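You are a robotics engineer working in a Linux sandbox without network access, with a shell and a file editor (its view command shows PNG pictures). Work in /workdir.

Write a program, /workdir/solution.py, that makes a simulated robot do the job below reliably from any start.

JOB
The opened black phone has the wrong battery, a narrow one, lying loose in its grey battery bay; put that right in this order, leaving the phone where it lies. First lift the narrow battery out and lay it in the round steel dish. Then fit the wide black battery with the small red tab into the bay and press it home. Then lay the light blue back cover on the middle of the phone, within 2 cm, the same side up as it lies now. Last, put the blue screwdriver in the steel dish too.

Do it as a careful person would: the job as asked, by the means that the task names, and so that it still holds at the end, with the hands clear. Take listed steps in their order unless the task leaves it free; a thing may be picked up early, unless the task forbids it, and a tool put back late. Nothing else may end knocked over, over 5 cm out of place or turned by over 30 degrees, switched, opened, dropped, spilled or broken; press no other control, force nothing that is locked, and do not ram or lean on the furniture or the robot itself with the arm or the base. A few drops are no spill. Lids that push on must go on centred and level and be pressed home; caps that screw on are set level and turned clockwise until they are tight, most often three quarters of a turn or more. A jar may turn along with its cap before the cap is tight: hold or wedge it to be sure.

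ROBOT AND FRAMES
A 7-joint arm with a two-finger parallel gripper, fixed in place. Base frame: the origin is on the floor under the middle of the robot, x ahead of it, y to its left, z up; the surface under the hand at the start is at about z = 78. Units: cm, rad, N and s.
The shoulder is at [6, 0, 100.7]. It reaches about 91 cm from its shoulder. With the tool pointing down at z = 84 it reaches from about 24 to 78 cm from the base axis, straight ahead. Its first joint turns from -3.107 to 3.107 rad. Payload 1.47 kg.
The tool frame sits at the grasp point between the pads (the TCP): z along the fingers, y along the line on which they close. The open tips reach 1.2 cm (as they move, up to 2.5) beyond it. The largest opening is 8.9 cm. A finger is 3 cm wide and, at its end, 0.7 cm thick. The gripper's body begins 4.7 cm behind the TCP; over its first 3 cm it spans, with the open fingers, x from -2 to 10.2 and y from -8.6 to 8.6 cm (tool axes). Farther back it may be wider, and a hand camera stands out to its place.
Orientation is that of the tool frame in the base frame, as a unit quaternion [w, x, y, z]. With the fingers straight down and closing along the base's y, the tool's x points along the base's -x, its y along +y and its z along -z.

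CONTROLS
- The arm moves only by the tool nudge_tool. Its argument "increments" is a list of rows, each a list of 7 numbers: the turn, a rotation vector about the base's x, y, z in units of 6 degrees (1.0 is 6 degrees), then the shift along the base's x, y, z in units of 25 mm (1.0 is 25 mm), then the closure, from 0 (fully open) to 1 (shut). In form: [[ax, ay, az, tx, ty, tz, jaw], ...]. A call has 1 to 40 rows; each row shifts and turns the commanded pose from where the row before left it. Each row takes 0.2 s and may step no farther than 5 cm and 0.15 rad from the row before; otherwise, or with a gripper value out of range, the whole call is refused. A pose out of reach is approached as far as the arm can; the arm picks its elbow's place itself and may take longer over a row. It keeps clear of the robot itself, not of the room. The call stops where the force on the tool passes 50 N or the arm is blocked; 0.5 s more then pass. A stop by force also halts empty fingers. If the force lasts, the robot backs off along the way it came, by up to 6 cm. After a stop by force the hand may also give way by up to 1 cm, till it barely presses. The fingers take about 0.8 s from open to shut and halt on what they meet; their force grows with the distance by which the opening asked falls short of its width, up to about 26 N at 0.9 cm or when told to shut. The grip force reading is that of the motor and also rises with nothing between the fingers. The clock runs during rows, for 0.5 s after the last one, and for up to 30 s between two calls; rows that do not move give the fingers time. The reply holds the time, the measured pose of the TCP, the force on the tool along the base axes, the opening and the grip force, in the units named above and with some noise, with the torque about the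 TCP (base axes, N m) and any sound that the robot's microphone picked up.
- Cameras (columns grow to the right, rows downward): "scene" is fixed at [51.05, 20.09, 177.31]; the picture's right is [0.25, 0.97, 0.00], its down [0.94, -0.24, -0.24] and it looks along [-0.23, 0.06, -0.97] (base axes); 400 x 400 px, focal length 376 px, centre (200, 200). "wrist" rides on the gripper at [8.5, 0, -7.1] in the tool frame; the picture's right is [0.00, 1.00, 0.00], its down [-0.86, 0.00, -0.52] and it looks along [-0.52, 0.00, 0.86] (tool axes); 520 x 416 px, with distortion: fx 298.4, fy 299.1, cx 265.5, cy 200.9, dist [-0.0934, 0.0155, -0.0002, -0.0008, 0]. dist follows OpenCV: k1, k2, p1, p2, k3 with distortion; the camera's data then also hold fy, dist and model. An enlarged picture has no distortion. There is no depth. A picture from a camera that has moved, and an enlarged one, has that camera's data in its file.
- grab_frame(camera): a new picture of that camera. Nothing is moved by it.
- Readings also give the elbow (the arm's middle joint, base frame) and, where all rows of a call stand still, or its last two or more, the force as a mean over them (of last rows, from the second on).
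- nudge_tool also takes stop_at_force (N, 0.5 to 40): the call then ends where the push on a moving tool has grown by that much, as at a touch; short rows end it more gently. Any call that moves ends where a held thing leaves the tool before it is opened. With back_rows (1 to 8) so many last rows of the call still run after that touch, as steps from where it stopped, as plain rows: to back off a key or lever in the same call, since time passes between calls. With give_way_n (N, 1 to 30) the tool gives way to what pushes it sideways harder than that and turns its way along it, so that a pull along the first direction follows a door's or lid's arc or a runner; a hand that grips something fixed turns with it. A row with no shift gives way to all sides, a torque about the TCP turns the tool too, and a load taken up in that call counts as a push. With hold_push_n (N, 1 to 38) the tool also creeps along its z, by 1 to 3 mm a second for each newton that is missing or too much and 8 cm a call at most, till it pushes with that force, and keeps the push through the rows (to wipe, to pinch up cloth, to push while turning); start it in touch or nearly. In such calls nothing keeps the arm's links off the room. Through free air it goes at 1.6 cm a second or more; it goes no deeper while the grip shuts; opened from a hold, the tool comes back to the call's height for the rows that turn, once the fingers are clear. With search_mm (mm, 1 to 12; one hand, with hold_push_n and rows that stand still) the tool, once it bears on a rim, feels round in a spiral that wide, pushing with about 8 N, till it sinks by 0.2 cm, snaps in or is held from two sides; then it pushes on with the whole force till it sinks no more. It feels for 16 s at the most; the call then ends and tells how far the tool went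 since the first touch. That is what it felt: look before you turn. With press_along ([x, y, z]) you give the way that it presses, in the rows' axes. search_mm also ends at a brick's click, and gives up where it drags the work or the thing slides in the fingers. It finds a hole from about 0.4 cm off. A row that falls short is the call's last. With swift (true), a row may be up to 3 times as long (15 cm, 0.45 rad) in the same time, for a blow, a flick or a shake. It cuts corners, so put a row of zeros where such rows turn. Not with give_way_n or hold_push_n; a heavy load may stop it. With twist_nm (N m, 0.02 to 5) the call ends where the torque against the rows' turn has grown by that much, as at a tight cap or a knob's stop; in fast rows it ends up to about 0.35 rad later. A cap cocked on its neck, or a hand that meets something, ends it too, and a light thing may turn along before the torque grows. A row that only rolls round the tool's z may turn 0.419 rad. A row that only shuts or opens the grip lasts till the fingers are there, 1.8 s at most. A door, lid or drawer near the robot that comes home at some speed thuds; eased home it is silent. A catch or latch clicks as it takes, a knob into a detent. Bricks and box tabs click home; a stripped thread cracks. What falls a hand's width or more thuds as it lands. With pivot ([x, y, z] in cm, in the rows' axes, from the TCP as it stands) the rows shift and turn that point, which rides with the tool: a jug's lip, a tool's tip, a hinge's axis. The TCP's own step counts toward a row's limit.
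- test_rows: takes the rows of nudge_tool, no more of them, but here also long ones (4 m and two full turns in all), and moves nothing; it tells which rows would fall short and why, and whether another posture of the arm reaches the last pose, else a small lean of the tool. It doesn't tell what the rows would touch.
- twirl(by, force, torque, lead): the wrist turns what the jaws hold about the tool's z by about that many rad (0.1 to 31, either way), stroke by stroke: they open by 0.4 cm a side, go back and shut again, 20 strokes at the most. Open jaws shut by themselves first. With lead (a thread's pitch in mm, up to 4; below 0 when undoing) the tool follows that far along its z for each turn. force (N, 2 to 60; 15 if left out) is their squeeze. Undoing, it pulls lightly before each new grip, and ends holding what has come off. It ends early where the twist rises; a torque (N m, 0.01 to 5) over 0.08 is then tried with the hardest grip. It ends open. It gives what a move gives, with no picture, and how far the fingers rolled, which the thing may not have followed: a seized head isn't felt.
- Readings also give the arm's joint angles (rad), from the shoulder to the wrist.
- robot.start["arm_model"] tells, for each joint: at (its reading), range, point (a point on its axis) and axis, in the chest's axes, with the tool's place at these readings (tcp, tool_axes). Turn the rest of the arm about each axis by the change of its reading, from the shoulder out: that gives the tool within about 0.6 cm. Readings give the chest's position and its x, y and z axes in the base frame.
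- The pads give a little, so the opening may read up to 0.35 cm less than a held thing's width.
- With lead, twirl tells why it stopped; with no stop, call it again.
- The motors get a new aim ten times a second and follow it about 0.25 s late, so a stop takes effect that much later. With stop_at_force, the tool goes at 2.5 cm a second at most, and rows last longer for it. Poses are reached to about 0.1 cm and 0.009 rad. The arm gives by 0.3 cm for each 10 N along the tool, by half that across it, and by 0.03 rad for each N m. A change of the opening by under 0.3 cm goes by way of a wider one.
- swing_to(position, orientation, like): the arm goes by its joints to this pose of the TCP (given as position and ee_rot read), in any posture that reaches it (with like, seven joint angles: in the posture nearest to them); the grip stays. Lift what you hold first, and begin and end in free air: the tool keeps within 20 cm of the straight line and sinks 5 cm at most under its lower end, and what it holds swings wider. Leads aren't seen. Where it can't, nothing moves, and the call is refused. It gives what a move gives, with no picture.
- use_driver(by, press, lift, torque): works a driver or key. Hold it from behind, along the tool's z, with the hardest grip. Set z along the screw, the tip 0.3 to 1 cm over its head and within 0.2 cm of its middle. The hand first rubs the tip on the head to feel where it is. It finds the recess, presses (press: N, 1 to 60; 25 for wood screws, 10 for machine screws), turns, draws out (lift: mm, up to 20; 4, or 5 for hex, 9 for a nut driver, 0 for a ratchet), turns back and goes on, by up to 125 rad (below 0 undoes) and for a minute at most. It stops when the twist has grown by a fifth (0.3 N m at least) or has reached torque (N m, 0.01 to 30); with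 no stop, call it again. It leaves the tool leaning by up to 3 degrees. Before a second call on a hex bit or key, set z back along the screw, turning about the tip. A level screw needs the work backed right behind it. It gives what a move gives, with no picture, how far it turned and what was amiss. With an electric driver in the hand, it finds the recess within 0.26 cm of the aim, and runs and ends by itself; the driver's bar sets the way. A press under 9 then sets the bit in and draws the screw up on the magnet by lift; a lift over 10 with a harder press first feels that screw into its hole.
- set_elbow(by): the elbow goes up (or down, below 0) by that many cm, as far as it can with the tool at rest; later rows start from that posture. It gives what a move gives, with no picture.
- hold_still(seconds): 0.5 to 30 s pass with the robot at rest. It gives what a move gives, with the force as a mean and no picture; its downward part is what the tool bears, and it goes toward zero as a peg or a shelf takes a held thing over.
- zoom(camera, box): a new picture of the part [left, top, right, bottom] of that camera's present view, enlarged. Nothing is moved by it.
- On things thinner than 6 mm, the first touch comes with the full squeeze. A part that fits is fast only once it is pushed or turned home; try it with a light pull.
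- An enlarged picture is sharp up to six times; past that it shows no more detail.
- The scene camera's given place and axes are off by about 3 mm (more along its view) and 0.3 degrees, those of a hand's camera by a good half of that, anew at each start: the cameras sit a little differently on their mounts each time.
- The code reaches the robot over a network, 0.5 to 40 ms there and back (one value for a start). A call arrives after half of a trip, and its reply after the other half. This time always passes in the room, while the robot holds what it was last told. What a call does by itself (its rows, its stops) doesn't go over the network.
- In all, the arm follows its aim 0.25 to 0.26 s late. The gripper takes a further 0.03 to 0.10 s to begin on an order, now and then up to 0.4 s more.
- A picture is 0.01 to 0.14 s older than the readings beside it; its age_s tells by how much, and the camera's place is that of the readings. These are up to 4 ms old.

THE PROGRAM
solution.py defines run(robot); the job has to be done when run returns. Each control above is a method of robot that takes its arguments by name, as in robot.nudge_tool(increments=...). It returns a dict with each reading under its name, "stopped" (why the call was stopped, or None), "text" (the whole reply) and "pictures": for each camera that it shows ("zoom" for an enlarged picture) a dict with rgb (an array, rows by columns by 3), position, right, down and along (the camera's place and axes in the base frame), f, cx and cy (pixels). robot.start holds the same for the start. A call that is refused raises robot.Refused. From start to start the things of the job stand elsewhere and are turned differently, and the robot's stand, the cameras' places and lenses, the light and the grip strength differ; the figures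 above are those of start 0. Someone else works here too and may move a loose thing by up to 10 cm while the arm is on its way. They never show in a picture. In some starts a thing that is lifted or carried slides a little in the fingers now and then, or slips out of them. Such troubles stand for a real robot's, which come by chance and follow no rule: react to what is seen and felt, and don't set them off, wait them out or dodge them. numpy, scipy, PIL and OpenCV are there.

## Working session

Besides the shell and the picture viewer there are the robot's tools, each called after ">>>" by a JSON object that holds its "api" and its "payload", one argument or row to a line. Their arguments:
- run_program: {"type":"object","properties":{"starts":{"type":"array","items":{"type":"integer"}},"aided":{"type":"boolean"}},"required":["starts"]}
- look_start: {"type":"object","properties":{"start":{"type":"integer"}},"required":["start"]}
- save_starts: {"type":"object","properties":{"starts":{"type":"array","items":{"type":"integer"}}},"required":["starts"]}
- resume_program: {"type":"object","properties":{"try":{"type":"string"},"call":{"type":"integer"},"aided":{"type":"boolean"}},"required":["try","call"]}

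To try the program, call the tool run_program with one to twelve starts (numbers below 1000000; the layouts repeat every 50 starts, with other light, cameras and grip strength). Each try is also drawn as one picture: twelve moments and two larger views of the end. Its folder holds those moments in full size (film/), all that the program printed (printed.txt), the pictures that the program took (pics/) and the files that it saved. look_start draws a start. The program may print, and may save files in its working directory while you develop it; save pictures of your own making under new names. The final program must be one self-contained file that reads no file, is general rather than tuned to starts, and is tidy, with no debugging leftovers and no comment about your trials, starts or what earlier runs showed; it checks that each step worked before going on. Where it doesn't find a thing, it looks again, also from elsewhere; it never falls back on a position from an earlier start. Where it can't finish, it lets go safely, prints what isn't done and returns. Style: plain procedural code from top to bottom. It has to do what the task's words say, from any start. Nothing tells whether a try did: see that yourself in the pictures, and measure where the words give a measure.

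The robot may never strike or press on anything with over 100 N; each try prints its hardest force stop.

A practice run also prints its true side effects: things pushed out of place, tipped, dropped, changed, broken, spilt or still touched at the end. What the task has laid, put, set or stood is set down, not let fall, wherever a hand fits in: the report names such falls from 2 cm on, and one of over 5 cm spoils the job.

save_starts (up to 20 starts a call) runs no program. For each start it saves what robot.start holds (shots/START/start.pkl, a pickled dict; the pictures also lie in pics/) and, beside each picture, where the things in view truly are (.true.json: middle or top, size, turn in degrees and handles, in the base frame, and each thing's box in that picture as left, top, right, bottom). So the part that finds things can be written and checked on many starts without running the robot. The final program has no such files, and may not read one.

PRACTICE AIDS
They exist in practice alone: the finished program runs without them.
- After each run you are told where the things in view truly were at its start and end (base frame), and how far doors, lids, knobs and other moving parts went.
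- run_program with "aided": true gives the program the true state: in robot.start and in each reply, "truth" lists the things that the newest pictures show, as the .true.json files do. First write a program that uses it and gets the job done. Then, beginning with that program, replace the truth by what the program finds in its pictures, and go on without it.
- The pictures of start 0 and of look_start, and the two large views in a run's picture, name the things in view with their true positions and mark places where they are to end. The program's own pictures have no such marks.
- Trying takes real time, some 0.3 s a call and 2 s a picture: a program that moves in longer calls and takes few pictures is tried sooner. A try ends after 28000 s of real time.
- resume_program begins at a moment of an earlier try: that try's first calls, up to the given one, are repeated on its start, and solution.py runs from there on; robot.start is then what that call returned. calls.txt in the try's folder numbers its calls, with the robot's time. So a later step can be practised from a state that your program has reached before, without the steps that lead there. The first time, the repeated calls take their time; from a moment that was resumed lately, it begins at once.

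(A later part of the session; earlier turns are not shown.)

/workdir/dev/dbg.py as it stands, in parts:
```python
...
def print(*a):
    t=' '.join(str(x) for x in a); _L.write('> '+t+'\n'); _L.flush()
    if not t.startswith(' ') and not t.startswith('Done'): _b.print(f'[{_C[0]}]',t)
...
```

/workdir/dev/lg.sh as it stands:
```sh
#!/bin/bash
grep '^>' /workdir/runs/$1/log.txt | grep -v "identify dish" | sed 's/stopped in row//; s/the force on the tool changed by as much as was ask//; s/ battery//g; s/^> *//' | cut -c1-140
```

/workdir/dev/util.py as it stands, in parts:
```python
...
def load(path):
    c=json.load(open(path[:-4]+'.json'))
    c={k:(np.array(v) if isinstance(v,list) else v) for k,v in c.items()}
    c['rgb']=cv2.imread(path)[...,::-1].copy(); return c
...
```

View /workdir/runs/018_start35/film.png

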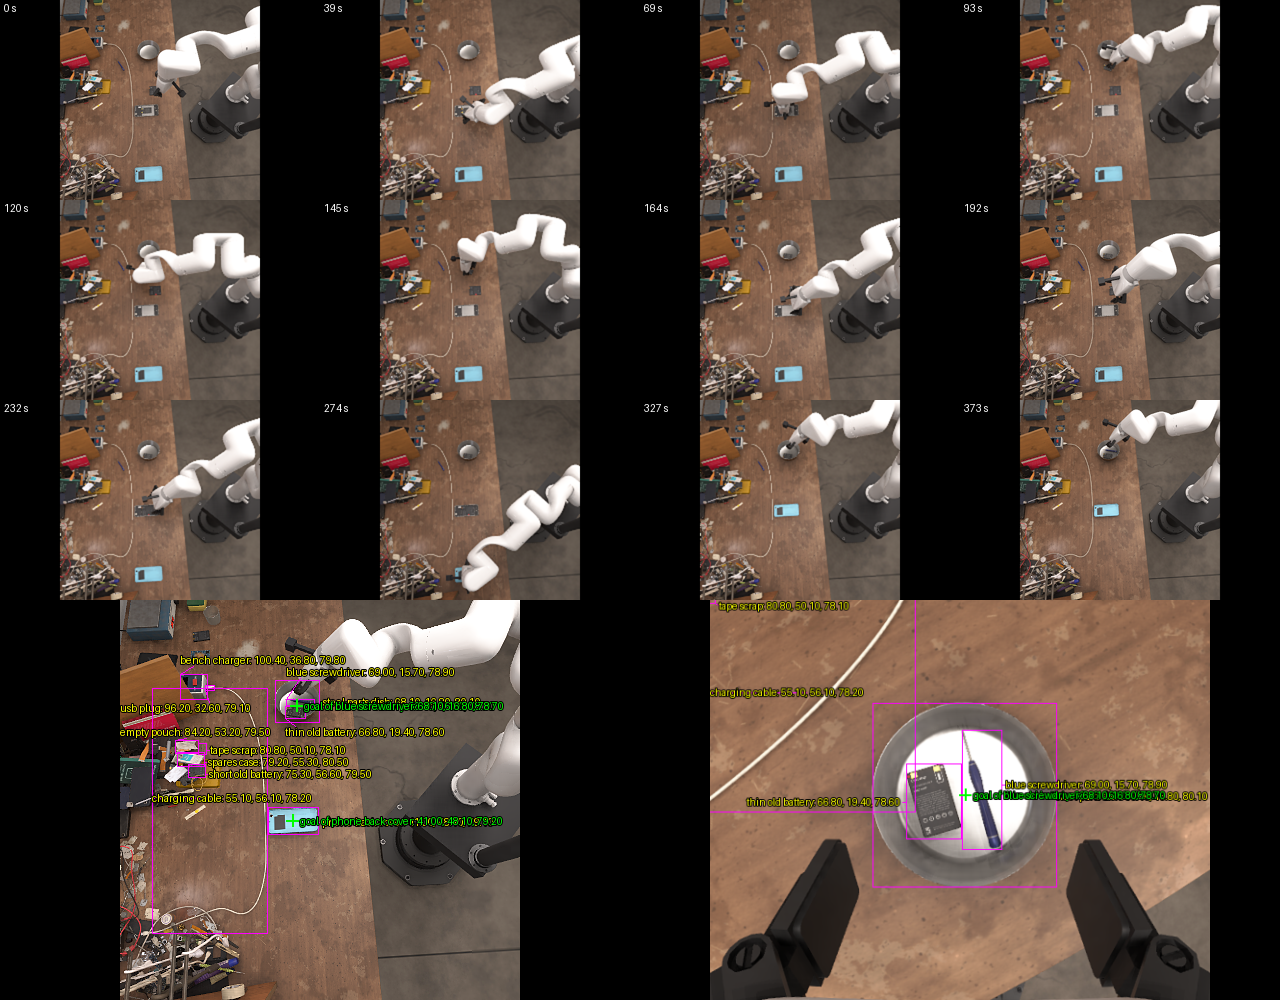

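>>> {"api": "run_program", "payload": {
  "starts": [4,7,13,18,19,21,29,33,34,14,9,38],
  "aided": true
}}

```text
start 4: the program ran to its end; ended at 2016 s after 304 calls; force stops 0; side effects: thin old battery was let fall 5 cm into its place; picture: runs/019_start4/film.png
truly, at the start (base frame, cm): thin old battery middle [37.4, 51.6, 78.5], turned -45.0 degrees; steel parts dish middle [46.3, 20.3, 80.1], turned 146.0 degrees; opened phone middle [37.5, 51.6, 78.4], turned -45.0 degrees; phone back cover middle [27.6, 57.6, 78.3], turned -45.0 degrees; blue screwdriver middle [54.0, 59.0, 78.5], turned -48.0 degrees; phone battery middle [42.4, 38.2, 78.2], turned -45.0 degrees; board cover middle [41.1, 55.2, 78.6], turned -45.0 degrees
truly, at the end (base frame, cm): thin old battery middle [43.2, 31.3, 78.2], turned 93.0 degrees; steel parts dish middle [46.3, 20.3, 80.1], turned 146.0 degrees; opened phone middle [37.5, 51.6, 78.4], turned -45.0 degrees; phone back cover middle [27.6, 57.6, 78.3], turned -45.0 degrees; blue screwdriver middle [54.0, 59.0, 78.5], turned -48.0 degrees
truly, parts that move: phone power button slides from 0 (shut) to 1 (open) mm: -0 at the start, -0 to -0 on the way, -0 at the end
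[22] Setback: the narrow battery left the fingers
[54] Setback: the narrow battery is not to be seen
[84] Setback: the narrow battery is not to be seen
[118] Setback: the narrow battery is not to be seen
[152] Setback: the narrow battery is not to be seen
[184] Setback: the arm fell short of its aim
[213] Setback: the arm fell short of its aim
[241] Setback: the arm fell short of its aim
[272] Setback: the narrow battery is not to be seen
[302] Setback: the arm fell short of its aim
[302] Not done: narrow battery into the dish; wide battery pressed home; cover onto the phone; screwdriver into the dish
[303] Setback: the arm fell short of its aim
[304] calls 304 cpu 1630

start 7: the program ran to its end; ended at 306 s after 112 calls; force stops 0; side effects: none; picture: runs/019_start7/film.png
truly, at the start (base frame, cm): thin old battery middle [30.4, 51.6, 78.5], turned -45.0 degrees; steel parts dish middle [47.0, 19.0, 80.1], turned -150.0 degrees; opened phone middle [30.4, 51.6, 78.4], turned -45.0 degrees; phone back cover middle [4.9, 54.7, 78.3], turned -45.0 degrees; blue screwdriver middle [30.0, 28.4, 78.5], turned -124.0 degrees; phone battery middle [35.4, 38.2, 78.2], turned -45.0 degrees; board cover middle [34.0, 55.2, 78.6], turned -45.0 degrees; charging cable middle [44.5, 59.6, 78.2]
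truly, at the end (base frame, cm): thin old battery middle [46.4, 21.2, 78.6], turned -65.0 degrees; steel parts dish middle [47.1, 19.0, 80.1], turned -150.0 degrees; phone back cover middle [30.3, 51.5, 79.1], turned -45.0 degrees; blue screwdriver middle [47.5, 17.8, 78.9], turned -66.0 degrees
truly, parts that move: phone power button slides from 0 (shut) to 1 (open) mm: -0 at the start, -0 to -0 on the way, -0 at the end
[15] Setback: the narrow battery seems to have moved
[112] calls 112 cpu 113

start 13: the program ran to its end; ended at 306 s after 107 calls; force stops 0; side effects: none; picture: runs/019_start13/film.png
truly, at the start (base frame, cm): thin old battery middle [33.9, 48.1, 78.5], turned -45.0 degrees; steel parts dish middle [62.8, 10.2, 80.1], turned -124.0 degrees; opened phone middle [33.9, 48.1, 78.4], turned -45.0 degrees; phone back cover middle [11.4, 67.0, 78.3], turned -45.0 degrees; blue screwdriver middle [43.9, 55.6, 78.5], turned 72.0 degrees; board cover middle [37.5, 51.7, 78.6], turned -45.0 degrees; phone battery middle [38.9, 34.7, 78.2], turned -45.0 degrees; charging cable middle [48.0, 56.1, 78.2]
truly, at the end (base frame, cm): thin old battery middle [62.5, 12.2, 78.6], turned -79.0 degrees; steel parts dish middle [62.8, 10.1, 80.1], turned -124.0 degrees; phone back cover middle [33.9, 48.3, 79.1], turned -45.0 degrees; blue screwdriver middle [63.2, 8.6, 78.9], turned 102.0 degrees; usb plug middle [89.2, 32.6, 79.1], turned -45.0 degrees; charger switch middle [91.7, 35.2, 82.0], turned to -9.0 degrees (shut -9.0, open 9.0)
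truly, parts that move: charger switch turns from -9 (shut) to 9 (open) degrees: -9 at the start, -9 to -9 on the way, -9 at the end; phone power button slides from 0 (shut) to 1 (open) mm: -0 at the start, -0 to -0 on the way, -0 at the end
[50] slide wide battery [33.27, 47.21] -> [33.28, 47.53] -1.2
[107] calls 107 cpu 101

start 18: the program ran to its end; ended at 330 s after 121 calls; force stops 0; side effects: none; picture: runs/019_start18/film.png
truly, at the start (base frame, cm): thin old battery middle [30.4, 44.5, 78.5], turned -45.0 degrees; steel parts dish middle [48.7, 24.7, 80.1], turned 145.0 degrees; opened phone middle [30.4, 44.6, 78.4], turned -45.0 degrees; phone back cover middle [5.9, 54.6, 78.3], turned -45.0 degrees; blue screwdriver middle [54.8, 41.9, 78.5], turned -113.0 degrees; board cover middle [34.0, 48.2, 78.6], turned -45.0 degrees; phone battery middle [35.3, 31.1, 78.2], turned -45.0 degrees; charging cable middle [44.5, 52.5, 78.2]; flex cable middle [21.2, 82.7, 78.6], turned -66.0 degrees; tape scrap middle [24.0, 82.0, 78.8], turned -63.0 degrees; flex cable middle [23.8, 82.2, 78.6], turned -63.0 degrees; fine tweezers middle [22.6, 82.3, 78.2], turned 102.0 degrees
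truly, at the end (base frame, cm): thin old battery middle [47.6, 26.6, 78.6], turned -60.0 degrees; steel parts dish middle [48.7, 24.7, 80.1], turned 145.0 degrees; opened phone middle [30.4, 44.6, 78.4], turned -45.0 degrees; phone back cover middle [25.2, 48.2, 78.8], turned -45.0 degrees; blue screwdriver middle [49.3, 23.5, 78.9], turned -60.0 degrees; phone power button middle [33.8, 42.8, 78.4], slid to -0.0 (shut 0.0, open 0.1); phone battery middle [29.7, 43.9, 78.5], turned -45.0 degrees; board cover middle [34.0, 48.2, 78.6], turned -45.0 degrees; charging cable middle [44.5, 52.5, 78.2]; tape scrap middle [70.2, 46.6, 78.1], turned -130.0 degrees; rubber band middle [61.2, 54.8, 80.4], turned -17.0 degrees; yellow parts tray middle [63.5, 53.1, 79.0], turned -48.0 degrees; short old battery middle [64.7, 53.1, 79.5], turned -43.0 degrees; rubber band middle [60.8, 56.0, 80.2], turned -45.0 degrees; spares case middle [68.6, 51.7, 80.5], turned -62.0 degrees; speaker frame middle [63.8, 56.7, 80.5], turned -17.0 degrees
truly, parts that move: phone power button slides from 0 (shut) to 1 (open) mm: -0 at the start, -0 to -0 on the way, -0 at the end
[68] Setback: the cover left the fingers
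[74] slide cover [27.49, 47.44] -> [20.44, 50.01] 0.0
[80] Setback: there was no room for the fingers round the cover
[121] calls 121 cpu 125

start 19: the program ran to its end; ended at 291 s after 110 calls; force stops 0; side effects: none; picture: runs/019_start19/film.png
truly, at the start (base frame, cm): thin old battery middle [37.4, 44.5, 78.5], turned -45.0 degrees; steel parts dish middle [57.9, 7.3, 80.1], turned -112.0 degrees; opened phone middle [37.5, 44.6, 78.4], turned -45.0 degrees; phone back cover middle [29.7, 29.0, 78.3], turned -45.0 degrees; blue screwdriver middle [62.3, 39.1, 78.5], turned 16.0 degrees; phone battery middle [42.4, 31.1, 78.2], turned -45.0 degrees
truly, at the end (base frame, cm): thin old battery middle [57.6, 9.2, 78.6], turned -82.0 degrees; steel parts dish middle [57.9, 7.3, 80.1], turned -112.0 degrees; phone back cover middle [37.3, 44.5, 79.1], turned -45.0 degrees; blue screwdriver middle [58.3, 5.8, 78.9], turned -83.0 degrees
truly, parts that move: phone power button slides from 0 (shut) to 1 (open) mm: -0 at the start, -0 to -0 on the way, -0 at the end
[110] calls 110 cpu 107

start 21: the program ran to its end; ended at 270 s after 95 calls; force stops 0; side effects: none; picture: runs/019_start21/film.png
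truly, at the start (base frame, cm): thin old battery middle [33.9, 48.1, 78.5], turned -45.0 degrees; steel parts dish middle [60.3, 7.2, 80.1], turned -123.0 degrees; opened phone middle [33.9, 48.1, 78.4], turned -45.0 degrees; phone back cover middle [10.9, 60.0, 78.3], turned -45.0 degrees; blue screwdriver middle [66.1, 29.9, 78.5], turned -78.0 degrees; board cover middle [37.5, 51.7, 78.6], turned -45.0 degrees; phone battery middle [38.9, 34.7, 78.2], turned -45.0 degrees
truly, at the end (base frame, cm): thin old battery middle [59.9, 9.4, 78.6], turned -82.0 degrees; steel parts dish middle [60.4, 7.2, 80.1], turned -123.0 degrees; phone back cover middle [33.9, 48.1, 79.1], turned -45.0 degrees; blue screwdriver middle [60.4, 5.9, 78.9], turned -84.0 degrees; usb plug middle [89.2, 32.7, 79.1], turned -46.0 degrees
truly, parts that move: phone power button slides from 0 (shut) to 1 (open) mm: -0 at the start, -0 to -0 on the way, -0 at the end; charger switch turns from -9 (shut) to 9 (open) degrees: -9 at the start, -9 to -9 on the way, -9 at the end
[95] calls 95 cpu 96

start 29: the program ran to its end; ended at 315 s after 116 calls; force stops 0; side effects: none; picture: runs/019_start29/film.png
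truly, at the start (base frame, cm): thin old battery middle [33.9, 55.1, 78.5], turned -45.0 degrees; steel parts dish middle [69.1, 16.9, 80.1], turned -76.0 degrees; opened phone middle [33.9, 55.2, 78.4], turned -45.0 degrees; phone back cover middle [16.4, 49.8, 78.3], turned -45.0 degrees; blue screwdriver middle [65.1, 42.5, 78.5], turned 69.0 degrees; phone battery middle [38.9, 41.7, 78.2], turned -45.0 degrees; board cover middle [37.5, 58.8, 78.6], turned -45.0 degrees
truly, at the end (base frame, cm): thin old battery middle [68.6, 18.8, 78.6], turned -75.0 degrees; steel parts dish middle [69.1, 16.9, 80.1], turned -76.0 degrees; phone back cover middle [34.0, 55.2, 79.1], turned -45.0 degrees; blue screwdriver middle [69.3, 15.5, 78.9], turned -165.0 degrees
truly, parts that move: charger switch turns from -9 (shut) to 9 (open) degrees: -9 at the start, -9 to -9 on the way, -9 at the end; phone power button slides from 0 (shut) to 1 (open) mm: -0 at the start, -0 to -0 on the way, -0 at the end
[79] slide screwdriver [65.02, 42.55] -> [65.87, 44.8] 0.0
[85] Setback: the arm fell short of its aim
[88] Setback: the arm fell short of its aim
[116] calls 116 cpu 102

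start 33: the program ran to its end; ended at 266 s after 105 calls; force stops 0; side effects: none; picture: runs/019_start33/film.png
truly, at the start (base frame, cm): thin old battery middle [37.4, 51.6, 78.5], turned -45.0 degrees; steel parts dish middle [48.7, 24.6, 80.1], turned -48.0 degrees; opened phone middle [37.5, 51.6, 78.4], turned -45.0 degrees; phone back cover middle [21.1, 53.3, 78.3], turned -45.0 degrees; blue screwdriver middle [32.3, 35.6, 78.5], turned -101.0 degrees; phone battery middle [42.4, 38.2, 78.2], turned -45.0 degrees; phone power button middle [40.9, 49.9, 78.4], slid to -0.0 (shut 0.0, open 0.1); board cover middle [41.1, 55.2, 78.6], turned -45.0 degrees; charging cable middle [51.6, 59.6, 78.2]
truly, at the end (base frame, cm): thin old battery middle [47.8, 26.6, 78.6], turned -60.0 degrees; steel parts dish middle [48.7, 24.6, 80.1], turned -48.0 degrees; opened phone middle [37.5, 51.7, 78.4], turned -45.0 degrees; phone back cover middle [37.4, 51.5, 79.1], turned -45.0 degrees; blue screwdriver middle [49.4, 23.4, 78.9], turned -61.0 degrees; phone power button middle [40.9, 49.9, 78.4], slid to -0.0 (shut 0.0, open 0.1); charging cable middle [51.6, 59.6, 78.2]
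truly, parts that move: phone power button slides from 0 (shut) to 1 (open) mm: -0 at the start, -0 to -0 on the way, -0 at the end
[105] calls 105 cpu 91

start 34: the program ran to its end; ended at 299 s after 114 calls; force stops 0; side effects: none; picture: runs/019_start34/film.png
truly, at the start (base frame, cm): thin old battery middle [37.4, 44.5, 78.5], turned -45.0 degrees; steel parts dish middle [54.6, 24.2, 80.1], turned -137.0 degrees; opened phone middle [37.5, 44.6, 78.4], turned -45.0 degrees; phone back cover middle [24.8, 48.9, 78.3], turned -45.0 degrees; blue screwdriver middle [35.8, 20.1, 78.5], turned -145.0 degrees; phone battery middle [42.4, 31.1, 78.2], turned -45.0 degrees
truly, at the end (base frame, cm): thin old battery middle [53.5, 26.1, 78.6], turned -63.0 degrees; steel parts dish middle [54.6, 24.2, 80.1], turned -137.0 degrees; opened phone middle [37.5, 44.6, 78.4], turned -45.0 degrees; phone back cover middle [37.5, 44.6, 79.1], turned -45.0 degrees; blue screwdriver middle [55.2, 22.9, 78.9], turned -63.0 degrees; phone power button middle [40.9, 42.8, 78.4], slid to -0.0 (shut 0.0, open 0.1); charging cable middle [51.6, 52.5, 78.2]; yellow parts tray middle [70.5, 53.1, 79.0], turned -48.0 degrees
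truly, parts that move: phone power button slides from 0 (shut) to 1 (open) mm: -0 at the start, -0 to -0 on the way, -0 at the end
[36] slide wide battery [42.43, 31.08] -> [42.95, 34.03] 0.0
[42] Setback: there was no room for the fingers round the wide battery
[114] calls 114 cpu 101

start 14: the program ran to its end; ended at 299 s after 109 calls; force stops 0; side effects: none; picture: runs/019_start14/film.png
truly, at the start (base frame, cm): thin old battery middle [33.9, 48.1, 78.5], turned -45.0 degrees; steel parts dish middle [66.5, 9.2, 80.1], turned -139.0 degrees; opened phone middle [33.9, 48.1, 78.4], turned -45.0 degrees; phone back cover middle [9.6, 73.3, 78.3], turned -45.0 degrees; blue screwdriver middle [68.8, 38.6, 78.5], turned -45.0 degrees; phone battery middle [38.9, 34.7, 78.2], turned -45.0 degrees; board cover middle [37.5, 51.7, 78.6], turned -45.0 degrees; charging cable middle [48.0, 56.1, 78.2]
truly, at the end (base frame, cm): thin old battery middle [66.3, 11.3, 78.6], turned -82.0 degrees; steel parts dish middle [66.5, 9.2, 80.1], turned -139.0 degrees; phone back cover middle [33.9, 48.1, 79.1], turned -45.0 degrees; blue screwdriver middle [66.7, 7.7, 78.9], turned -83.0 degrees; usb plug middle [89.2, 32.6, 79.1], turned -45.0 degrees; charger switch middle [91.7, 35.2, 82.0], turned to -9.0 degrees (shut -9.0, open 9.0); bench charger middle [93.4, 36.8, 79.8], turned -45.0 degrees
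truly, parts that move: charger switch turns from -9 (shut) to 9 (open) degrees: -9 at the start, -9 to -9 on the way, -9 at the end; phone power button slides from 0 (shut) to 1 (open) mm: -0 at the start, -0 to -0 on the way, -0 at the end
[50] slide wide battery [33.11, 47.43] -> [33.45, 47.58] 0.0
[109] calls 109 cpu 99

start 9: the program ran to its end; ended at 274 s after 97 calls; force stops 0; side effects: none; picture: runs/019_start9/film.png
truly, at the start (base frame, cm): thin old battery middle [30.4, 51.6, 78.5], turned -45.0 degrees; steel parts dish middle [53.9, 18.3, 80.1], turned -109.0 degrees; opened phone middle [30.4, 51.6, 78.4], turned -45.0 degrees; phone back cover middle [12.8, 57.6, 78.3], turned -45.0 degrees; blue screwdriver middle [56.1, 51.9, 78.5], turned -139.0 degrees; phone battery middle [35.3, 38.2, 78.2], turned -45.0 degrees; board cover middle [34.0, 55.2, 78.6], turned -45.0 degrees; charging cable middle [44.5, 59.6, 78.2]; rubber band middle [61.2, 61.9, 80.4], turned -17.0 degrees; rubber band middle [60.8, 63.1, 80.2], turned -45.0 degrees; yellow parts tray middle [63.5, 60.2, 79.0], turned -48.0 degrees; short old battery middle [64.7, 60.2, 79.5], turned -43.0 degrees
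truly, at the end (base frame, cm): thin old battery middle [52.9, 20.3, 78.6], turned -69.0 degrees; steel parts dish middle [53.9, 18.3, 80.1], turned -109.0 degrees; phone back cover middle [30.4, 51.6, 79.1], turned -45.0 degrees; blue screwdriver middle [54.5, 16.9, 78.9], turned 111.0 degrees; usb plug middle [85.6, 36.2, 79.1], turned -45.0 degrees; tape scrap middle [70.2, 53.6, 78.1], turned -130.0 degrees
truly, parts that move: charger switch turns from -9 (shut) to 9 (open) degrees: -9 at the start, -9 to -9 on the way, -9 at the end; phone power button slides from 0 (shut) to 1 (open) mm: -0 at the start, -0 to -0 on the way, -0 at the end
[97] calls 97 cpu 96

start 38: the program ran to its end; ended at 330 s after 121 calls; force stops 0; side effects: none; picture: runs/019_start38/film.png
truly, at the start (base frame, cm): thin old battery middle [33.9, 48.1, 78.5], turned -45.0 degrees; steel parts dish middle [54.9, 21.5, 80.1], turned 109.0 degrees; opened phone middle [33.9, 48.1, 78.4], turned -45.0 degrees; phone back cover middle [8.3, 54.6, 78.3], turned -45.0 degrees; blue screwdriver middle [51.7, 45.8, 78.5], turned -136.0 degrees; phone battery middle [38.9, 34.6, 78.2], turned -45.0 degrees; board cover middle [37.6, 51.7, 78.6], turned -45.0 degrees; charging cable middle [48.0, 56.0, 78.2]
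truly, at the end (base frame, cm): thin old battery middle [54.1, 23.5, 78.6], turned -66.0 degrees; steel parts dish middle [54.9, 21.5, 80.1], turned 109.0 degrees; phone back cover middle [33.9, 48.1, 79.1], turned -45.0 degrees; blue screwdriver middle [55.7, 20.1, 78.9], turned 114.0 degrees; charging cable middle [48.0, 56.0, 78.2]; yellow parts tray middle [67.0, 56.7, 79.0], turned -48.0 degrees
truly, parts that move: phone power button slides from 0 (shut) to 1 (open) mm: -0 at the start, -0 to -0 on the way, -0 at the end
[51] slide wide battery [33.5, 47.47] -> [33.19, 47.37] -0.3
[93] slide screwdriver [51.76, 45.71] -> [53.48, 47.38] 0.0
[121] calls 121 cpu 100
```

```bash
cd /workdir; dev/lg.sh 019_start18 | sed -n '/pressed home/,$p'; echo; grep -v '^>' runs/019_start18/log.txt | sed -n '64,102p' | cut -c1-170; ls runs/019_start4/pics | head -30
```

```text
Done: wide pressed home
[56] identify phone 0.74 2 [30.29, 44.55] ([-0.11, -0.05], 0.0) 78.0
[58] identify cover 0.94 0 [5.79, 54.55] ([-0.11, -0.05], 0.0) 78.0
[62] glimpse cover [0.07, 0.07] 0.95
[63] stop  25:  [] [5.72, 54.57, 79.23] 8.88 [-0.3, 0.2, 1.0]
[64] took cover tip 0.04 7.58 22.5 [0.03, -0.0, 1.45] [45.0, 0.0, 0.0]
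[67] glimpse phone [0.0, 0.0] 0.66
[68] stop  5: the held thing left the tool; the commanded pose is  [] [28.62, 46.2, 81.85] 6.47 [0.6, 0.5, -0.3]
Setback: the cover left the fingers
[72] identify cover 0.83 0 [27.43, 47.39] ([0.03, -0.01], 0.0) 78.0
[74] identify cover 0.83 0 [27.49, 47.44] ([0.09, 0.04], 0.0) 78.0
no room cover
slide cover [27.49, 47.44] -> [20.44, 50.01] 0.0
[78] stop  28:  [] [27.49, 47.46, 81.43] 1.95 [-0.1, 0.4, 1.2]
Setback: there was no room for the fingers round the cover
[85] identify phone NONE at [30.29, 44.55] [30.4, 44.6, 78.4]
[87] identify phone NONE at [28.14, 40.6] [30.4, 44.6, 78.4]
[94] identify phone 0.51 1 [24.75, 47.88] ([-5.65, 3.28], -0.5) 78.0
[96] identify cover 0.86 0 [25.11, 48.23] ([-0.09, 0.03], 0.0) 78.68
[98] identify cover 0.87 0 [25.19, 48.14] ([-0.01, -0.06], 0.0) 78.68
Done: cover onto the phone
[102] identify narrow 0.84 2 [47.44, 26.62] ([-0.16, 0.02], 0.0) 78.4
[104] identify screwdriver 0.86 0 [54.83, 41.83] ([0.03, -0.07], -0.5) 78.0
handle [2.0, 0.0, 0.0]
[108] glimpse screwdriver [0.0, 0.0] 0.96
[109] stop  30:  [] [56.65, 41.03, 80.54] 2.03 [-0.2, 0.1, 0.6]
[110] took screwdriver tip 0.01 0.99 22.7 [-2.0, -0.0, 2.01] [-23.5, 0.0, 0.0]
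[113] glimpse dish [0.2, -0.1] 0.87
[116] stop  14:  [] [50.99, 24.54, 80.91] 0.99 [0.0, 0.7, 0.2]
[116] let go screwdriver [49.27, 23.54] under 78.38 tip 78.39 ([49.3, 23.5, 78.9], 1)
[120] identify screwdriver 0.87 1 [49.2, 23.53] ([-0.1, 0.03], 0.0) 78.4
Done: screwdriver into the dish
calls 121 cpu 125

64 nudge n5 d[0.07, -0.02, 0.46] jaw0.27 -> [5.78, 54.52, 79.75] w7.58 g22.5 f[0.1, -0.4, 1.4] q[1.5, 0.5, 0.1, 1.9, -0.1, 0.7, 0.8] 
65 nudge n4 d[0.0, 0.0, 2.2] jaw0.27 -> [5.83, 54.63, 81.86] w7.58 g22.7 f[-0.5, 0.4, 0.0] q[1.5, 0.4, 0.1, 1.9, -0.1, 0.8, 0.8] 
66 nudge n12 d[18.08, -3.74, 0.09] jaw0.27 -> [23.81, 50.74, 81.88] w7.58 g22.2 f[-0.4, -0.1, 0.0] q[1.2, 0.4, 0.1, 1.9, -0.0, 0.8, 0.5] 
67 grab_frame wrist
68 nudge n7 d[6.46, -6.21, 0.07] jaw0.27 -> [28.62, 46.2, 81.85] w6.47 g0.1 f[0.6, 0.5, -0.3] q[1.1, 0.3, 0.0, 2.0, -0.0, 0.7, 0.4] stopped in row 5: the held thing left 
69 nudge n3 d[0.0, 0.0, 0.0] jaw0.18 -> [28.52, 46.33, 81.86] w7.28 g0.0 f[-0.9, 0.5, 0.7] q[1.1, 0.4, 0.0, 2.0, -0.0, 0.8, 0.4] 
70 nudge n3 d[0.0, 0.0, 0.95] jaw0.18 -> [28.47, 46.36, 82.81] w7.28 g0.0 f[0.2, -0.6, 0.8] q[1.1, 0.3, 0.1, 2.0, -0.0, 0.8, 0.4] 
71 nudge n12 d[-1.44, -3.4, 6.22] jaw0.00 -> [27.09, 42.88, 89.01] w8.89 g0.1 f[-0.6, 0.0, -1.1] q[1.1, -0.1, 0.0, 2.6, 0.0, 0.1, -0.0] 
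72 zoom wrist
73 nudge n3 d[-1.15, 1.22, 0.02] jaw0.00 -> [25.88, 44.09, 89.03] w8.89 g0.1 f[-0.3, -0.2, -0.4] q[1.1, -0.1, 0.1, 2.6, -0.0, 0.0, 0.0] 
74 zoom wrist
75 nudge n13 d[1.61, 3.35, -1.59] jaw0.00 -> [27.52, 47.49, 87.37] w8.89 g0.0 f[0.2, 0.2, -0.1] q[1.1, 0.3, 0.1, 2.0, -0.0, 0.9, 0.4] 
76 nudge n3 d[0.0, 0.0, 0.0] jaw0.77 -> [27.51, 47.49, 87.37] w1.95 g0.0 f[0.2, -0.3, -0.2] q[1.1, 0.3, 0.1, 2.0, -0.0, 0.9, 0.4] 
77 nudge n11 d[-0.02, -0.05, -4.03] jaw0.77 -> [27.55, 47.43, 83.4] w1.95 g0.0 f[0.4, -0.3, -0.6] q[1.1, 0.3, 0.1, 2.0, -0.0, 0.8, 0.4] 
78 nudge n40 d[0.0, 0.0, -3.16] jaw0.77 -> [27.49, 47.46, 81.43] w1.95 g0.0 f[-0.1, 0.4, 1.2] q[1.1, 0.4, 0.1, 2.0, -0.0, 0.7, 0.4] stopped in row 28: the force on the to
79 nudge n37 d[-7.05, 2.57, 0.0] jaw0.77 -> [20.58, 50.11, 80.69] w2.01 g0.4 f[2.0, 0.5, 4.1] q[1.2, 0.4, 0.1, 2.0, -0.1, 0.7, 0.6] 
80 nudge n3 d[0.0, 0.0, 2.85] jaw0.77 -> [20.54, 50.13, 83.34] w1.96 g0.1 f[0.9, 0.6, 0.6] q[1.2, 0.3, 0.1, 2.0, -0.1, 0.8, 0.6] 
81 nudge n3 d[0.0, 0.0, 0.0] jaw0.69 -> [20.54, 50.13, 83.33] w2.77 g0.0 f[-0.7, 0.5, -0.1] q[1.2, 0.3, 0.1, 2.0, -0.1, 0.8, 0.6] 
82 nudge n3 d[0.0, 0.0, 0.21] jaw0.69 -> [20.55, 50.17, 83.54] w2.77 g0.2 f[-0.8, -0.2, -0.4] q[1.2, 0.3, 0.1, 2.0, -0.1, 0.8, 0.6] 
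83 nudge n4 d[0.0, 0.0, 4.0] jaw0.00 -> [20.52, 50.02, 87.42] w8.84 g0.1 f[0.8, -0.3, 0.2] q[1.1, 0.3, 0.2, 2.0, -0.0, 0.9, 0.5] 
84 nudge n12 d[8.04, -8.64, 1.61] jaw0.00 -> [28.66, 41.42, 89.1] w8.84 g0.1 f[-0.1, -0.4, -0.8] q[1.1, -0.1, -0.0, 2.6, 0.0, 0.1, -0.0] 
85 zoom wrist
86 nudge n4 d[-2.25, -3.99, -0.07] jaw0.00 -> [26.39, 37.42, 89.06] w8.84 g0.0 f[0.1, 0.3, 0.6] q[1.1, -0.2, 0.0, 2.8, -0.0, 0.0, 0.0] 
87 zoom wrist
88 grab_frame wrist
89 grab_frame scene
90 nudge n10 d[5.65, 10.33, 20.47] jaw0.00 -> [31.99, 47.92, 109.53] w8.84 g0.0 f[-0.6, 0.7, 0.0] q[1.0, -0.2, 0.0, 2.1, 0.0, 0.7, 0.0] 
91 grab_frame wrist
92 grab_frame scene
93 nudge n10 d[-8.83, -3.69, -20.5] jaw0.00 -> [23.32, 44.15, 89.01] w8.84 g0.0 f[-0.4, 0.5, -0.3] q[1.1, -0.1, 0.1, 2.6, 0.1, 0.1, -0.1] 
94 zoom wrist
95 nudge n4 d[-3.88, 2.39, 0.02] jaw0.00 -> [19.38, 46.51, 88.99] w8.84 g0.1 f[0.2, -0.1, 0.6] q[1.1, -0.1, 0.2, 2.6, 0.1, 0.1, -0.1] 
96 zoom wrist
97 nudge n4 d[4.4, -1.64, 0.04] jaw0.00 -> [23.79, 44.77, 89.09] w8.84 g0.1 f[0.9, -0.5, -1.1] q[1.1, -0.1, 0.1, 2.6, 0.1, 0.1, -0.1] 
98 zoom wrist
99 nudge n13 d[21.75, -21.81, 4.24] jaw0.00 -> [45.41, 23.09, 93.47] w8.84 g0.1 f[0.6, 0.1, -0.2] q[0.6, -0.3, -0.1, 2.7, -0.1, 0.2, 0.1] 
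100 zoom wrist
101 nudge n3 d[-0.97, 1.51, -0.14] jaw0.00 -> [44.47, 24.66, 93.22] w8.84 g0.0 f[0.5, 0.0, -0.6] q[0.7, -0.3, -0.1, 2.7, -0.1, 0.2, 0.1] 
102 zoom wrist
000_scene.json
000_scene.png
000_wrist.json
000_wrist.png
004_zoom.json
004_zoom.png
007_zoom.json
007_zoom.png
010_zoom.json
010_zoom.png
013_zoom.json
013_zoom.png
018_zoom.json
018_zoom.png
024_wrist.json
024_wrist.png
034_zoom.json
034_zoom.png
037_zoom.json
037_zoom.png
040_zoom.json
040_zoom.png
041_wrist.json
041_wrist.png
043_scene.json
043_scene.png
046_zoom.json
046_zoom.png
049_zoom.json
049_zoom.png
```

```bash
cd /workdir; sed -n '/^76 /,/^100 /p' runs/019_start29/log.txt | cut -c1-190; echo; dev/lg.sh 019_start4 | head -30;  grep -B3 "fell short" runs/019_start4/log.txt | cut -c1-190
```

```text
76 nudge n3 d[-0.45, 1.54, -0.02] jaw0.00 -> [65.13, 17.64, 93.38] w8.88 g0.0 f[0.0, 0.0, 0.0] q[0.1, 0.2, 0.2, 2.1, -0.1, 0.3, 0.1] 
77 zoom wrist
>   [77] identify narrow battery 0.79 2 [68.59, 18.74] ([-0.01, -0.06], 0.0) 78.4
78 nudge n10 d[-2.7, 22.59, -4.35] jaw0.00 -> [62.39, 40.12, 88.95] w8.88 g0.0 f[-1.0, 0.3, -0.5] q[0.4, 0.5, 0.2, 1.8, -0.3, 0.3, 0.2] 
79 zoom wrist
>   [79] identify screwdriver 0.83 0 [65.02, 42.55] ([-0.08, 0.05], 0.5) 78.0
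>     handle [2.0, -2.4, 0.0]
> slide screwdriver [65.02, 42.55] -> [65.87, 44.8] 0.0
80 nudge n19 d[0.68, 3.16, -1.09] jaw0.00 -> [63.08, 43.34, 87.9] w8.88 g0.1 f[-0.3, -0.2, -0.8] q[0.7, 1.1, -0.0, 0.7, -0.1, 1.4, 1.0] 
81 nudge n3 d[0.0, 0.0, 0.0] jaw0.93 -> [63.08, 43.34, 87.89] w0.5 g0.1 f[-0.2, 0.1, 0.3] q[0.7, 1.1, -0.0, 0.7, -0.1, 1.4, 1.0] 
82 nudge n11 d[0.25, -0.16, -4.13] jaw0.93 -> [63.36, 43.3, 83.72] w0.5 g0.1 f[0.2, -0.3, 0.5] q[0.7, 1.1, -0.0, 0.8, -0.1, 1.3, 1.0] 
83 nudge n40 d[0.21, -0.08, -3.16] jaw0.93 -> [63.59, 43.26, 81.55] w0.5 g0.2 f[-0.6, 0.3, -0.1] q[0.7, 1.1, -0.0, 0.8, -0.1, 1.2, 1.0] stopped in row 31: the force on the tool changed by as
>   [83] stop stopped in row 31: the force on the tool changed by as much as was ask [] [63.59, 43.26, 81.55] 0.5 [-0.6, 0.3, -0.1]
84 nudge n16 d[0.84, 2.25, 0.0] jaw0.93 -> [64.13, 44.62, 81.58] w0.46 g0.1 f[0.9, 0.4, 3.6] q[0.7, 1.3, -0.0, 0.4, -0.1, 1.4, 1.0] 
85 nudge n3 d[0.0, 0.0, 2.01] jaw0.93 -> [64.11, 44.61, 81.58] w0.53 g0.0 f[-0.6, -1.2, 0.8] q[0.7, 1.3, -0.0, 0.4, -0.1, 1.4, 1.0] 
> Setback: the arm fell short of its aim
86 nudge n3 d[0.0, 0.0, 0.0] jaw0.85 -> [64.12, 44.61, 81.67] w1.36 g0.1 f[0.5, -0.7, 2.7] q[0.7, 1.3, -0.0, 0.4, -0.1, 1.4, 1.0] 
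87 nudge n3 d[0.0, 0.0, 1.96] jaw0.85 -> [64.03, 44.53, 83.59] w1.36 g0.0 f[0.1, -0.1, 0.1] q[0.7, 1.2, -0.0, 0.5, -0.0, 1.4, 1.0] 
88 nudge n4 d[0.0, 0.0, 4.06] jaw0.00 -> [64.05, 44.49, 84.48] w8.89 g0.1 f[0.3, 0.0, -0.3] q[0.7, 1.3, -0.0, 0.3, -0.0, 1.5, 1.0] 
> Setback: the arm fell short of its aim
89 nudge n3 d[0.0, 0.0, 1.91] jaw0.00 -> [63.84, 44.33, 86.4] w8.89 g0.0 f[0.1, 0.6, 1.0] q[0.7, 1.3, -0.0, 0.4, -0.0, 1.5, 1.0] 
90 nudge n15 d[1.7, -28.34, 6.93] jaw0.00 -> [65.68, 16.0, 93.4] w8.89 g0.1 f[0.6, -0.8, -0.1] q[0.3, 0.2, 0.0, 2.1, -0.0, 0.3, 0.0] 
91 zoom wrist
>   [91] identify dish 0.92 0 [69.03, 16.92] ([-0.07, 0.02], -14.0) 78.0
92 nudge n3 d[-0.54, 1.7, -0.07] jaw0.00 -> [65.2, 17.71, 93.25] w8.89 g0.1 f[-0.1, 0.1, 0.2] q[0.3, 0.2, 0.0, 2.1, -0.0, 0.3, 0.0] 
93 zoom wrist
>   [93] identify narrow battery 0.8 2 [68.59, 18.74] ([-0.01, -0.06], 0.0) 78.4
94 nudge n11 d[-2.22, 24.93, -4.22] jaw0.00 -> [62.86, 42.78, 89.05] w8.89 g0.0 f[0.2, 1.1, -0.2] q[0.5, 0.6, 0.1, 1.7, -0.1, 0.3, 0.1] 
95 zoom wrist
>   [95] identify screwdriver 0.86 0 [65.33, 43.2] ([-0.07, 0.0], -90.5) 78.0
96 nudge n3 d[-0.44, -1.7, -0.02] jaw0.00 -> [62.42, 41.07, 89.02] w8.89 g0.0 f[0.3, -0.1, -0.1] q[0.5, 0.5, 0.1, 1.7, -0.1, 0.3, 0.1] 
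97 zoom wrist
>   [97] identify screwdriver 0.87 0 [65.33, 43.2] ([-0.07, 0.0], -90.5) 78.0
>     handle [1.5, 0.0, 0.0]
98 nudge n18 d[1.53, 2.7, -3.0] jaw0.00 -> [63.95, 43.66, 86.0] w8.89 g0.1 f[-0.1, -1.2, 0.0] q[0.7, 1.1, -0.2, 0.7, 0.0, 1.3, 1.1] 
99 nudge n3 d[0.0, 0.0, 0.0] jaw0.77 -> [64.03, 43.66, 86.02] w2.03 g0.0 f[-0.1, -0.2, 0.9] q[0.7, 1.1, -0.2, 0.7, 0.0, 1.3, 1.1] 
100 nudge n7 d[0.32, -0.05, -3.06] jaw0.77 -> [64.32, 43.7, 82.96] w2.03 g0.1 f[-0.7, 0.2, 0.2] q[0.7, 1.1, -0.2, 0.8, 0.0, 1.2, 1.1] 

[5] identify phone 0.73 0 [37.37, 51.59] ([-0.13, -0.01], 0.0) 78.0
[7] identify phone 0.72 0 [37.31, 51.65] ([-0.19, 0.05], 0.0) 78.0
[9] identify phone 0.74 0 [37.42, 51.54] ([-0.08, -0.06], 0.0) 78.0
bias [0.02, -0.1]
[13] identify phone 0.74 0 [37.42, 51.65] ([-0.08, 0.05], 0.0) 78.0
[13] identify narrow 0.68 3 [37.4, 51.62] ([-0.0, 0.02], 0.0) 78.26
[18] glimpse narrow [-0.07, 0.07] 0.64
[19] stop  24:  [] [37.38, 51.61, 80.65] 4.31 [-0.4, -0.3, 1.8]
[20] took narrow tip -0.01 3.53 28.4 [-0.08, -0.0, 2.27] [45.0, 0.0, 0.0]
[22] stop  11: the held thing left the tool; the commanded pose is [] [42.23, 34.24, 85.26] 2.42 [2.7, -0.6, 0.6]
Setback: the narrow left the fingers
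[28] identify narrow NONE at [42.23, 34.24] [43.2, 31.3, 78.2]
[30] identify narrow NONE at [38.96, 31.15] [43.2, 31.3, 78.2]
[34] identify narrow NONE at [43.18, 31.13] [43.2, 31.3, 78.2]
[36] identify narrow NONE at [14.25, 24.99] [43.2, 31.3, 78.2]
[41] identify narrow NONE at [60.13, 32.38] [43.2, 31.3, 78.2]
[43] identify narrow NONE at [43.46, 39.58] [43.2, 31.3, 78.2]
[45] identify narrow NONE at [30.8, 39.06] [43.2, 31.3, 78.2]
Setback: the narrow is not to be seen
[58] identify narrow NONE at [42.23, 34.24] [43.2, 31.3, 78.2]
[60] identify narrow NONE at [38.96, 31.15] [43.2, 31.3, 78.2]
[64] identify narrow NONE at [43.09, 31.3] [43.2, 31.3, 78.2]
[66] identify narrow NONE at [14.25, 24.99] [43.2, 31.3, 78.2]
[71] identify narrow NONE at [60.16, 32.26] [43.2, 31.3, 78.2]
[73] identify narrow NONE at [43.54, 39.66] [43.2, 31.3, 78.2]
[75] identify narrow NONE at [30.8, 39.06] [43.2, 31.3, 78.2]
Setback: the narrow is not to be seen
[89] identify narrow NONE at [42.23, 34.24] [43.2, 31.3, 78.2]
[91] identify narrow NONE at [38.96, 31.15] [43.2, 31.3, 78.2]
[95] identify narrow NONE at [43.4, 31.41] [43.2, 31.3, 78.2]
182 grab_frame scene
183 swing n1 d[0.0, 0.0, 0.0] jaw0.00 -> [3.3, 51.9, 97.98] w8.87 g0.1 f[0.2, -0.6, 0.4] q[1.6, 0.2, 0.1, 1.8, -0.0, 1.2, 0.0] 
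184 nudge n12 d[-10.4, -26.19, -8.32] jaw0.00 -> [-6.29, 27.57, 90.12] w8.87 g0.2 f[-0.6, -0.5, 0.5] q[1.9, -0.8, 0.2, 3.0, 0.2, 0.6, -0.2] 
> Setback: the arm fell short of its aim
--
211 grab_frame scene
212 swing n1 d[0.0, 0.0, 0.0] jaw0.00 -> [3.17, 51.9, 97.98] w8.87 g0.2 f[0.1, -0.1, 0.4] q[1.6, 0.2, 0.1, 1.8, -0.0, 1.2, 0.0] 
213 nudge n12 d[-9.91, -26.04, -8.31] jaw0.00 -> [-6.22, 27.53, 90.16] w8.87 g0.1 f[1.5, -0.5, 0.6] q[1.9, -0.8, 0.2, 3.0, 0.2, 0.6, -0.2] 
> Setback: the arm fell short of its aim
--
239 grab_frame wrist
240 grab_frame scene
241 nudge n15 d[-10.12, -28.51, -20.01] jaw0.00 -> [-6.27, 28.53, 91.2] w8.87 g0.0 f[0.3, 0.8, 0.6] q[1.7, -0.9, 0.3, 3.0, 0.5, 0.6, -0.4] 
> Setback: the arm fell short of its aim
--
300 grab_frame scene
301 swing n1 d[0.0, 0.0, 0.0] jaw0.00 -> [3.25, 51.93, 97.93] w8.87 g0.0 f[0.6, 0.5, -0.3] q[1.6, 0.2, 0.1, 1.8, -0.0, 1.2, 0.0] 
302 nudge n12 d[-10.16, -26.05, -8.31] jaw0.00 -> [-6.3, 27.64, 90.13] w8.87 g0.1 f[-0.2, 0.5, 0.4] q[1.9, -0.8, 0.2, 3.0, 0.2, 0.6, -0.2] 
> Setback: the arm fell short of its aim
> Not done: narrow battery into the dish; wide battery pressed home; cover onto the phone; screwdriver into the dish
303 nudge n4 d[0.0, 0.0, 4.57] jaw0.00 -> [-6.31, 27.62, 90.54] w8.87 g0.1 f[-0.3, -0.3, 0.4] q[1.9, -0.8, 0.2, 3.0, 0.2, 0.6, -0.2] 
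> Setback: the arm fell short of its aim
```

```bash
cd /workdir; python3 - <<'E'
import pickle,numpy as np
from PIL import Image
ims=[]
D=pickle.load(open('runs/019_start4/ident.pkl','rb'))
for d in D:
    if d['call'] in (28,34): ims.append(d['pic']['rgb']); print(d['truth'], d['pic']['rgb'].shape)
D=pickle.load(open('runs/019_start18/ident.pkl','rb'))
for d in D:
    if d['call'] in (74,85,94,98): ims.append(d['pic']['rgb']); print(d['truth'])
ims=[np.array(Image.fromarray(i).resize((500,400))) for i in ims]
Image.fromarray(np.vstack([np.hstack(ims[:3]),np.hstack(ims[3:6])])).save('dev/v.png')
E
```

```text
{'name': 'thin old battery', 'centre': [43.2, 31.3, 78.2], 'size': [3.5, 6.1, 0.4], 'yaw': 93.0, 'tilt': 180, 'foot_top_z': [78.0, 78.4]} (417, 520, 3)
{'name': 'thin old battery', 'centre': [43.2, 31.3, 78.2], 'size': [3.5, 6.1, 0.4], 'yaw': 93.0, 'tilt': 180, 'foot_top_z': [78.0, 78.4]} (417, 520, 3)
{'name': 'phone back cover', 'centre': [27.4, 47.4, 79.0], 'size': [7.6, 15.1, 0.6], 'yaw': -45.0, 'tilt': 10, 'foot_top_z': [78.0, 80.0]}
{'name': 'opened phone', 'centre': [30.4, 44.6, 78.4], 'size': [7.2, 14.6, 0.7], 'yaw': -45.0, 'tilt': 0, 'foot_top_z': [78.0, 78.7]}
{'name': 'opened phone', 'centre': [30.4, 44.6, 78.4], 'size': [7.2, 14.6, 0.7], 'yaw': -45.0, 'tilt': 0, 'foot_top_z': [78.0, 78.7]}
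{'name': 'phone back cover', 'centre': [25.2, 48.2, 78.8], 'size': [7.6, 15.1, 0.6], 'yaw': -45.0, 'tilt': 7, 'foot_top_z': [78.0, 79.5]}
```

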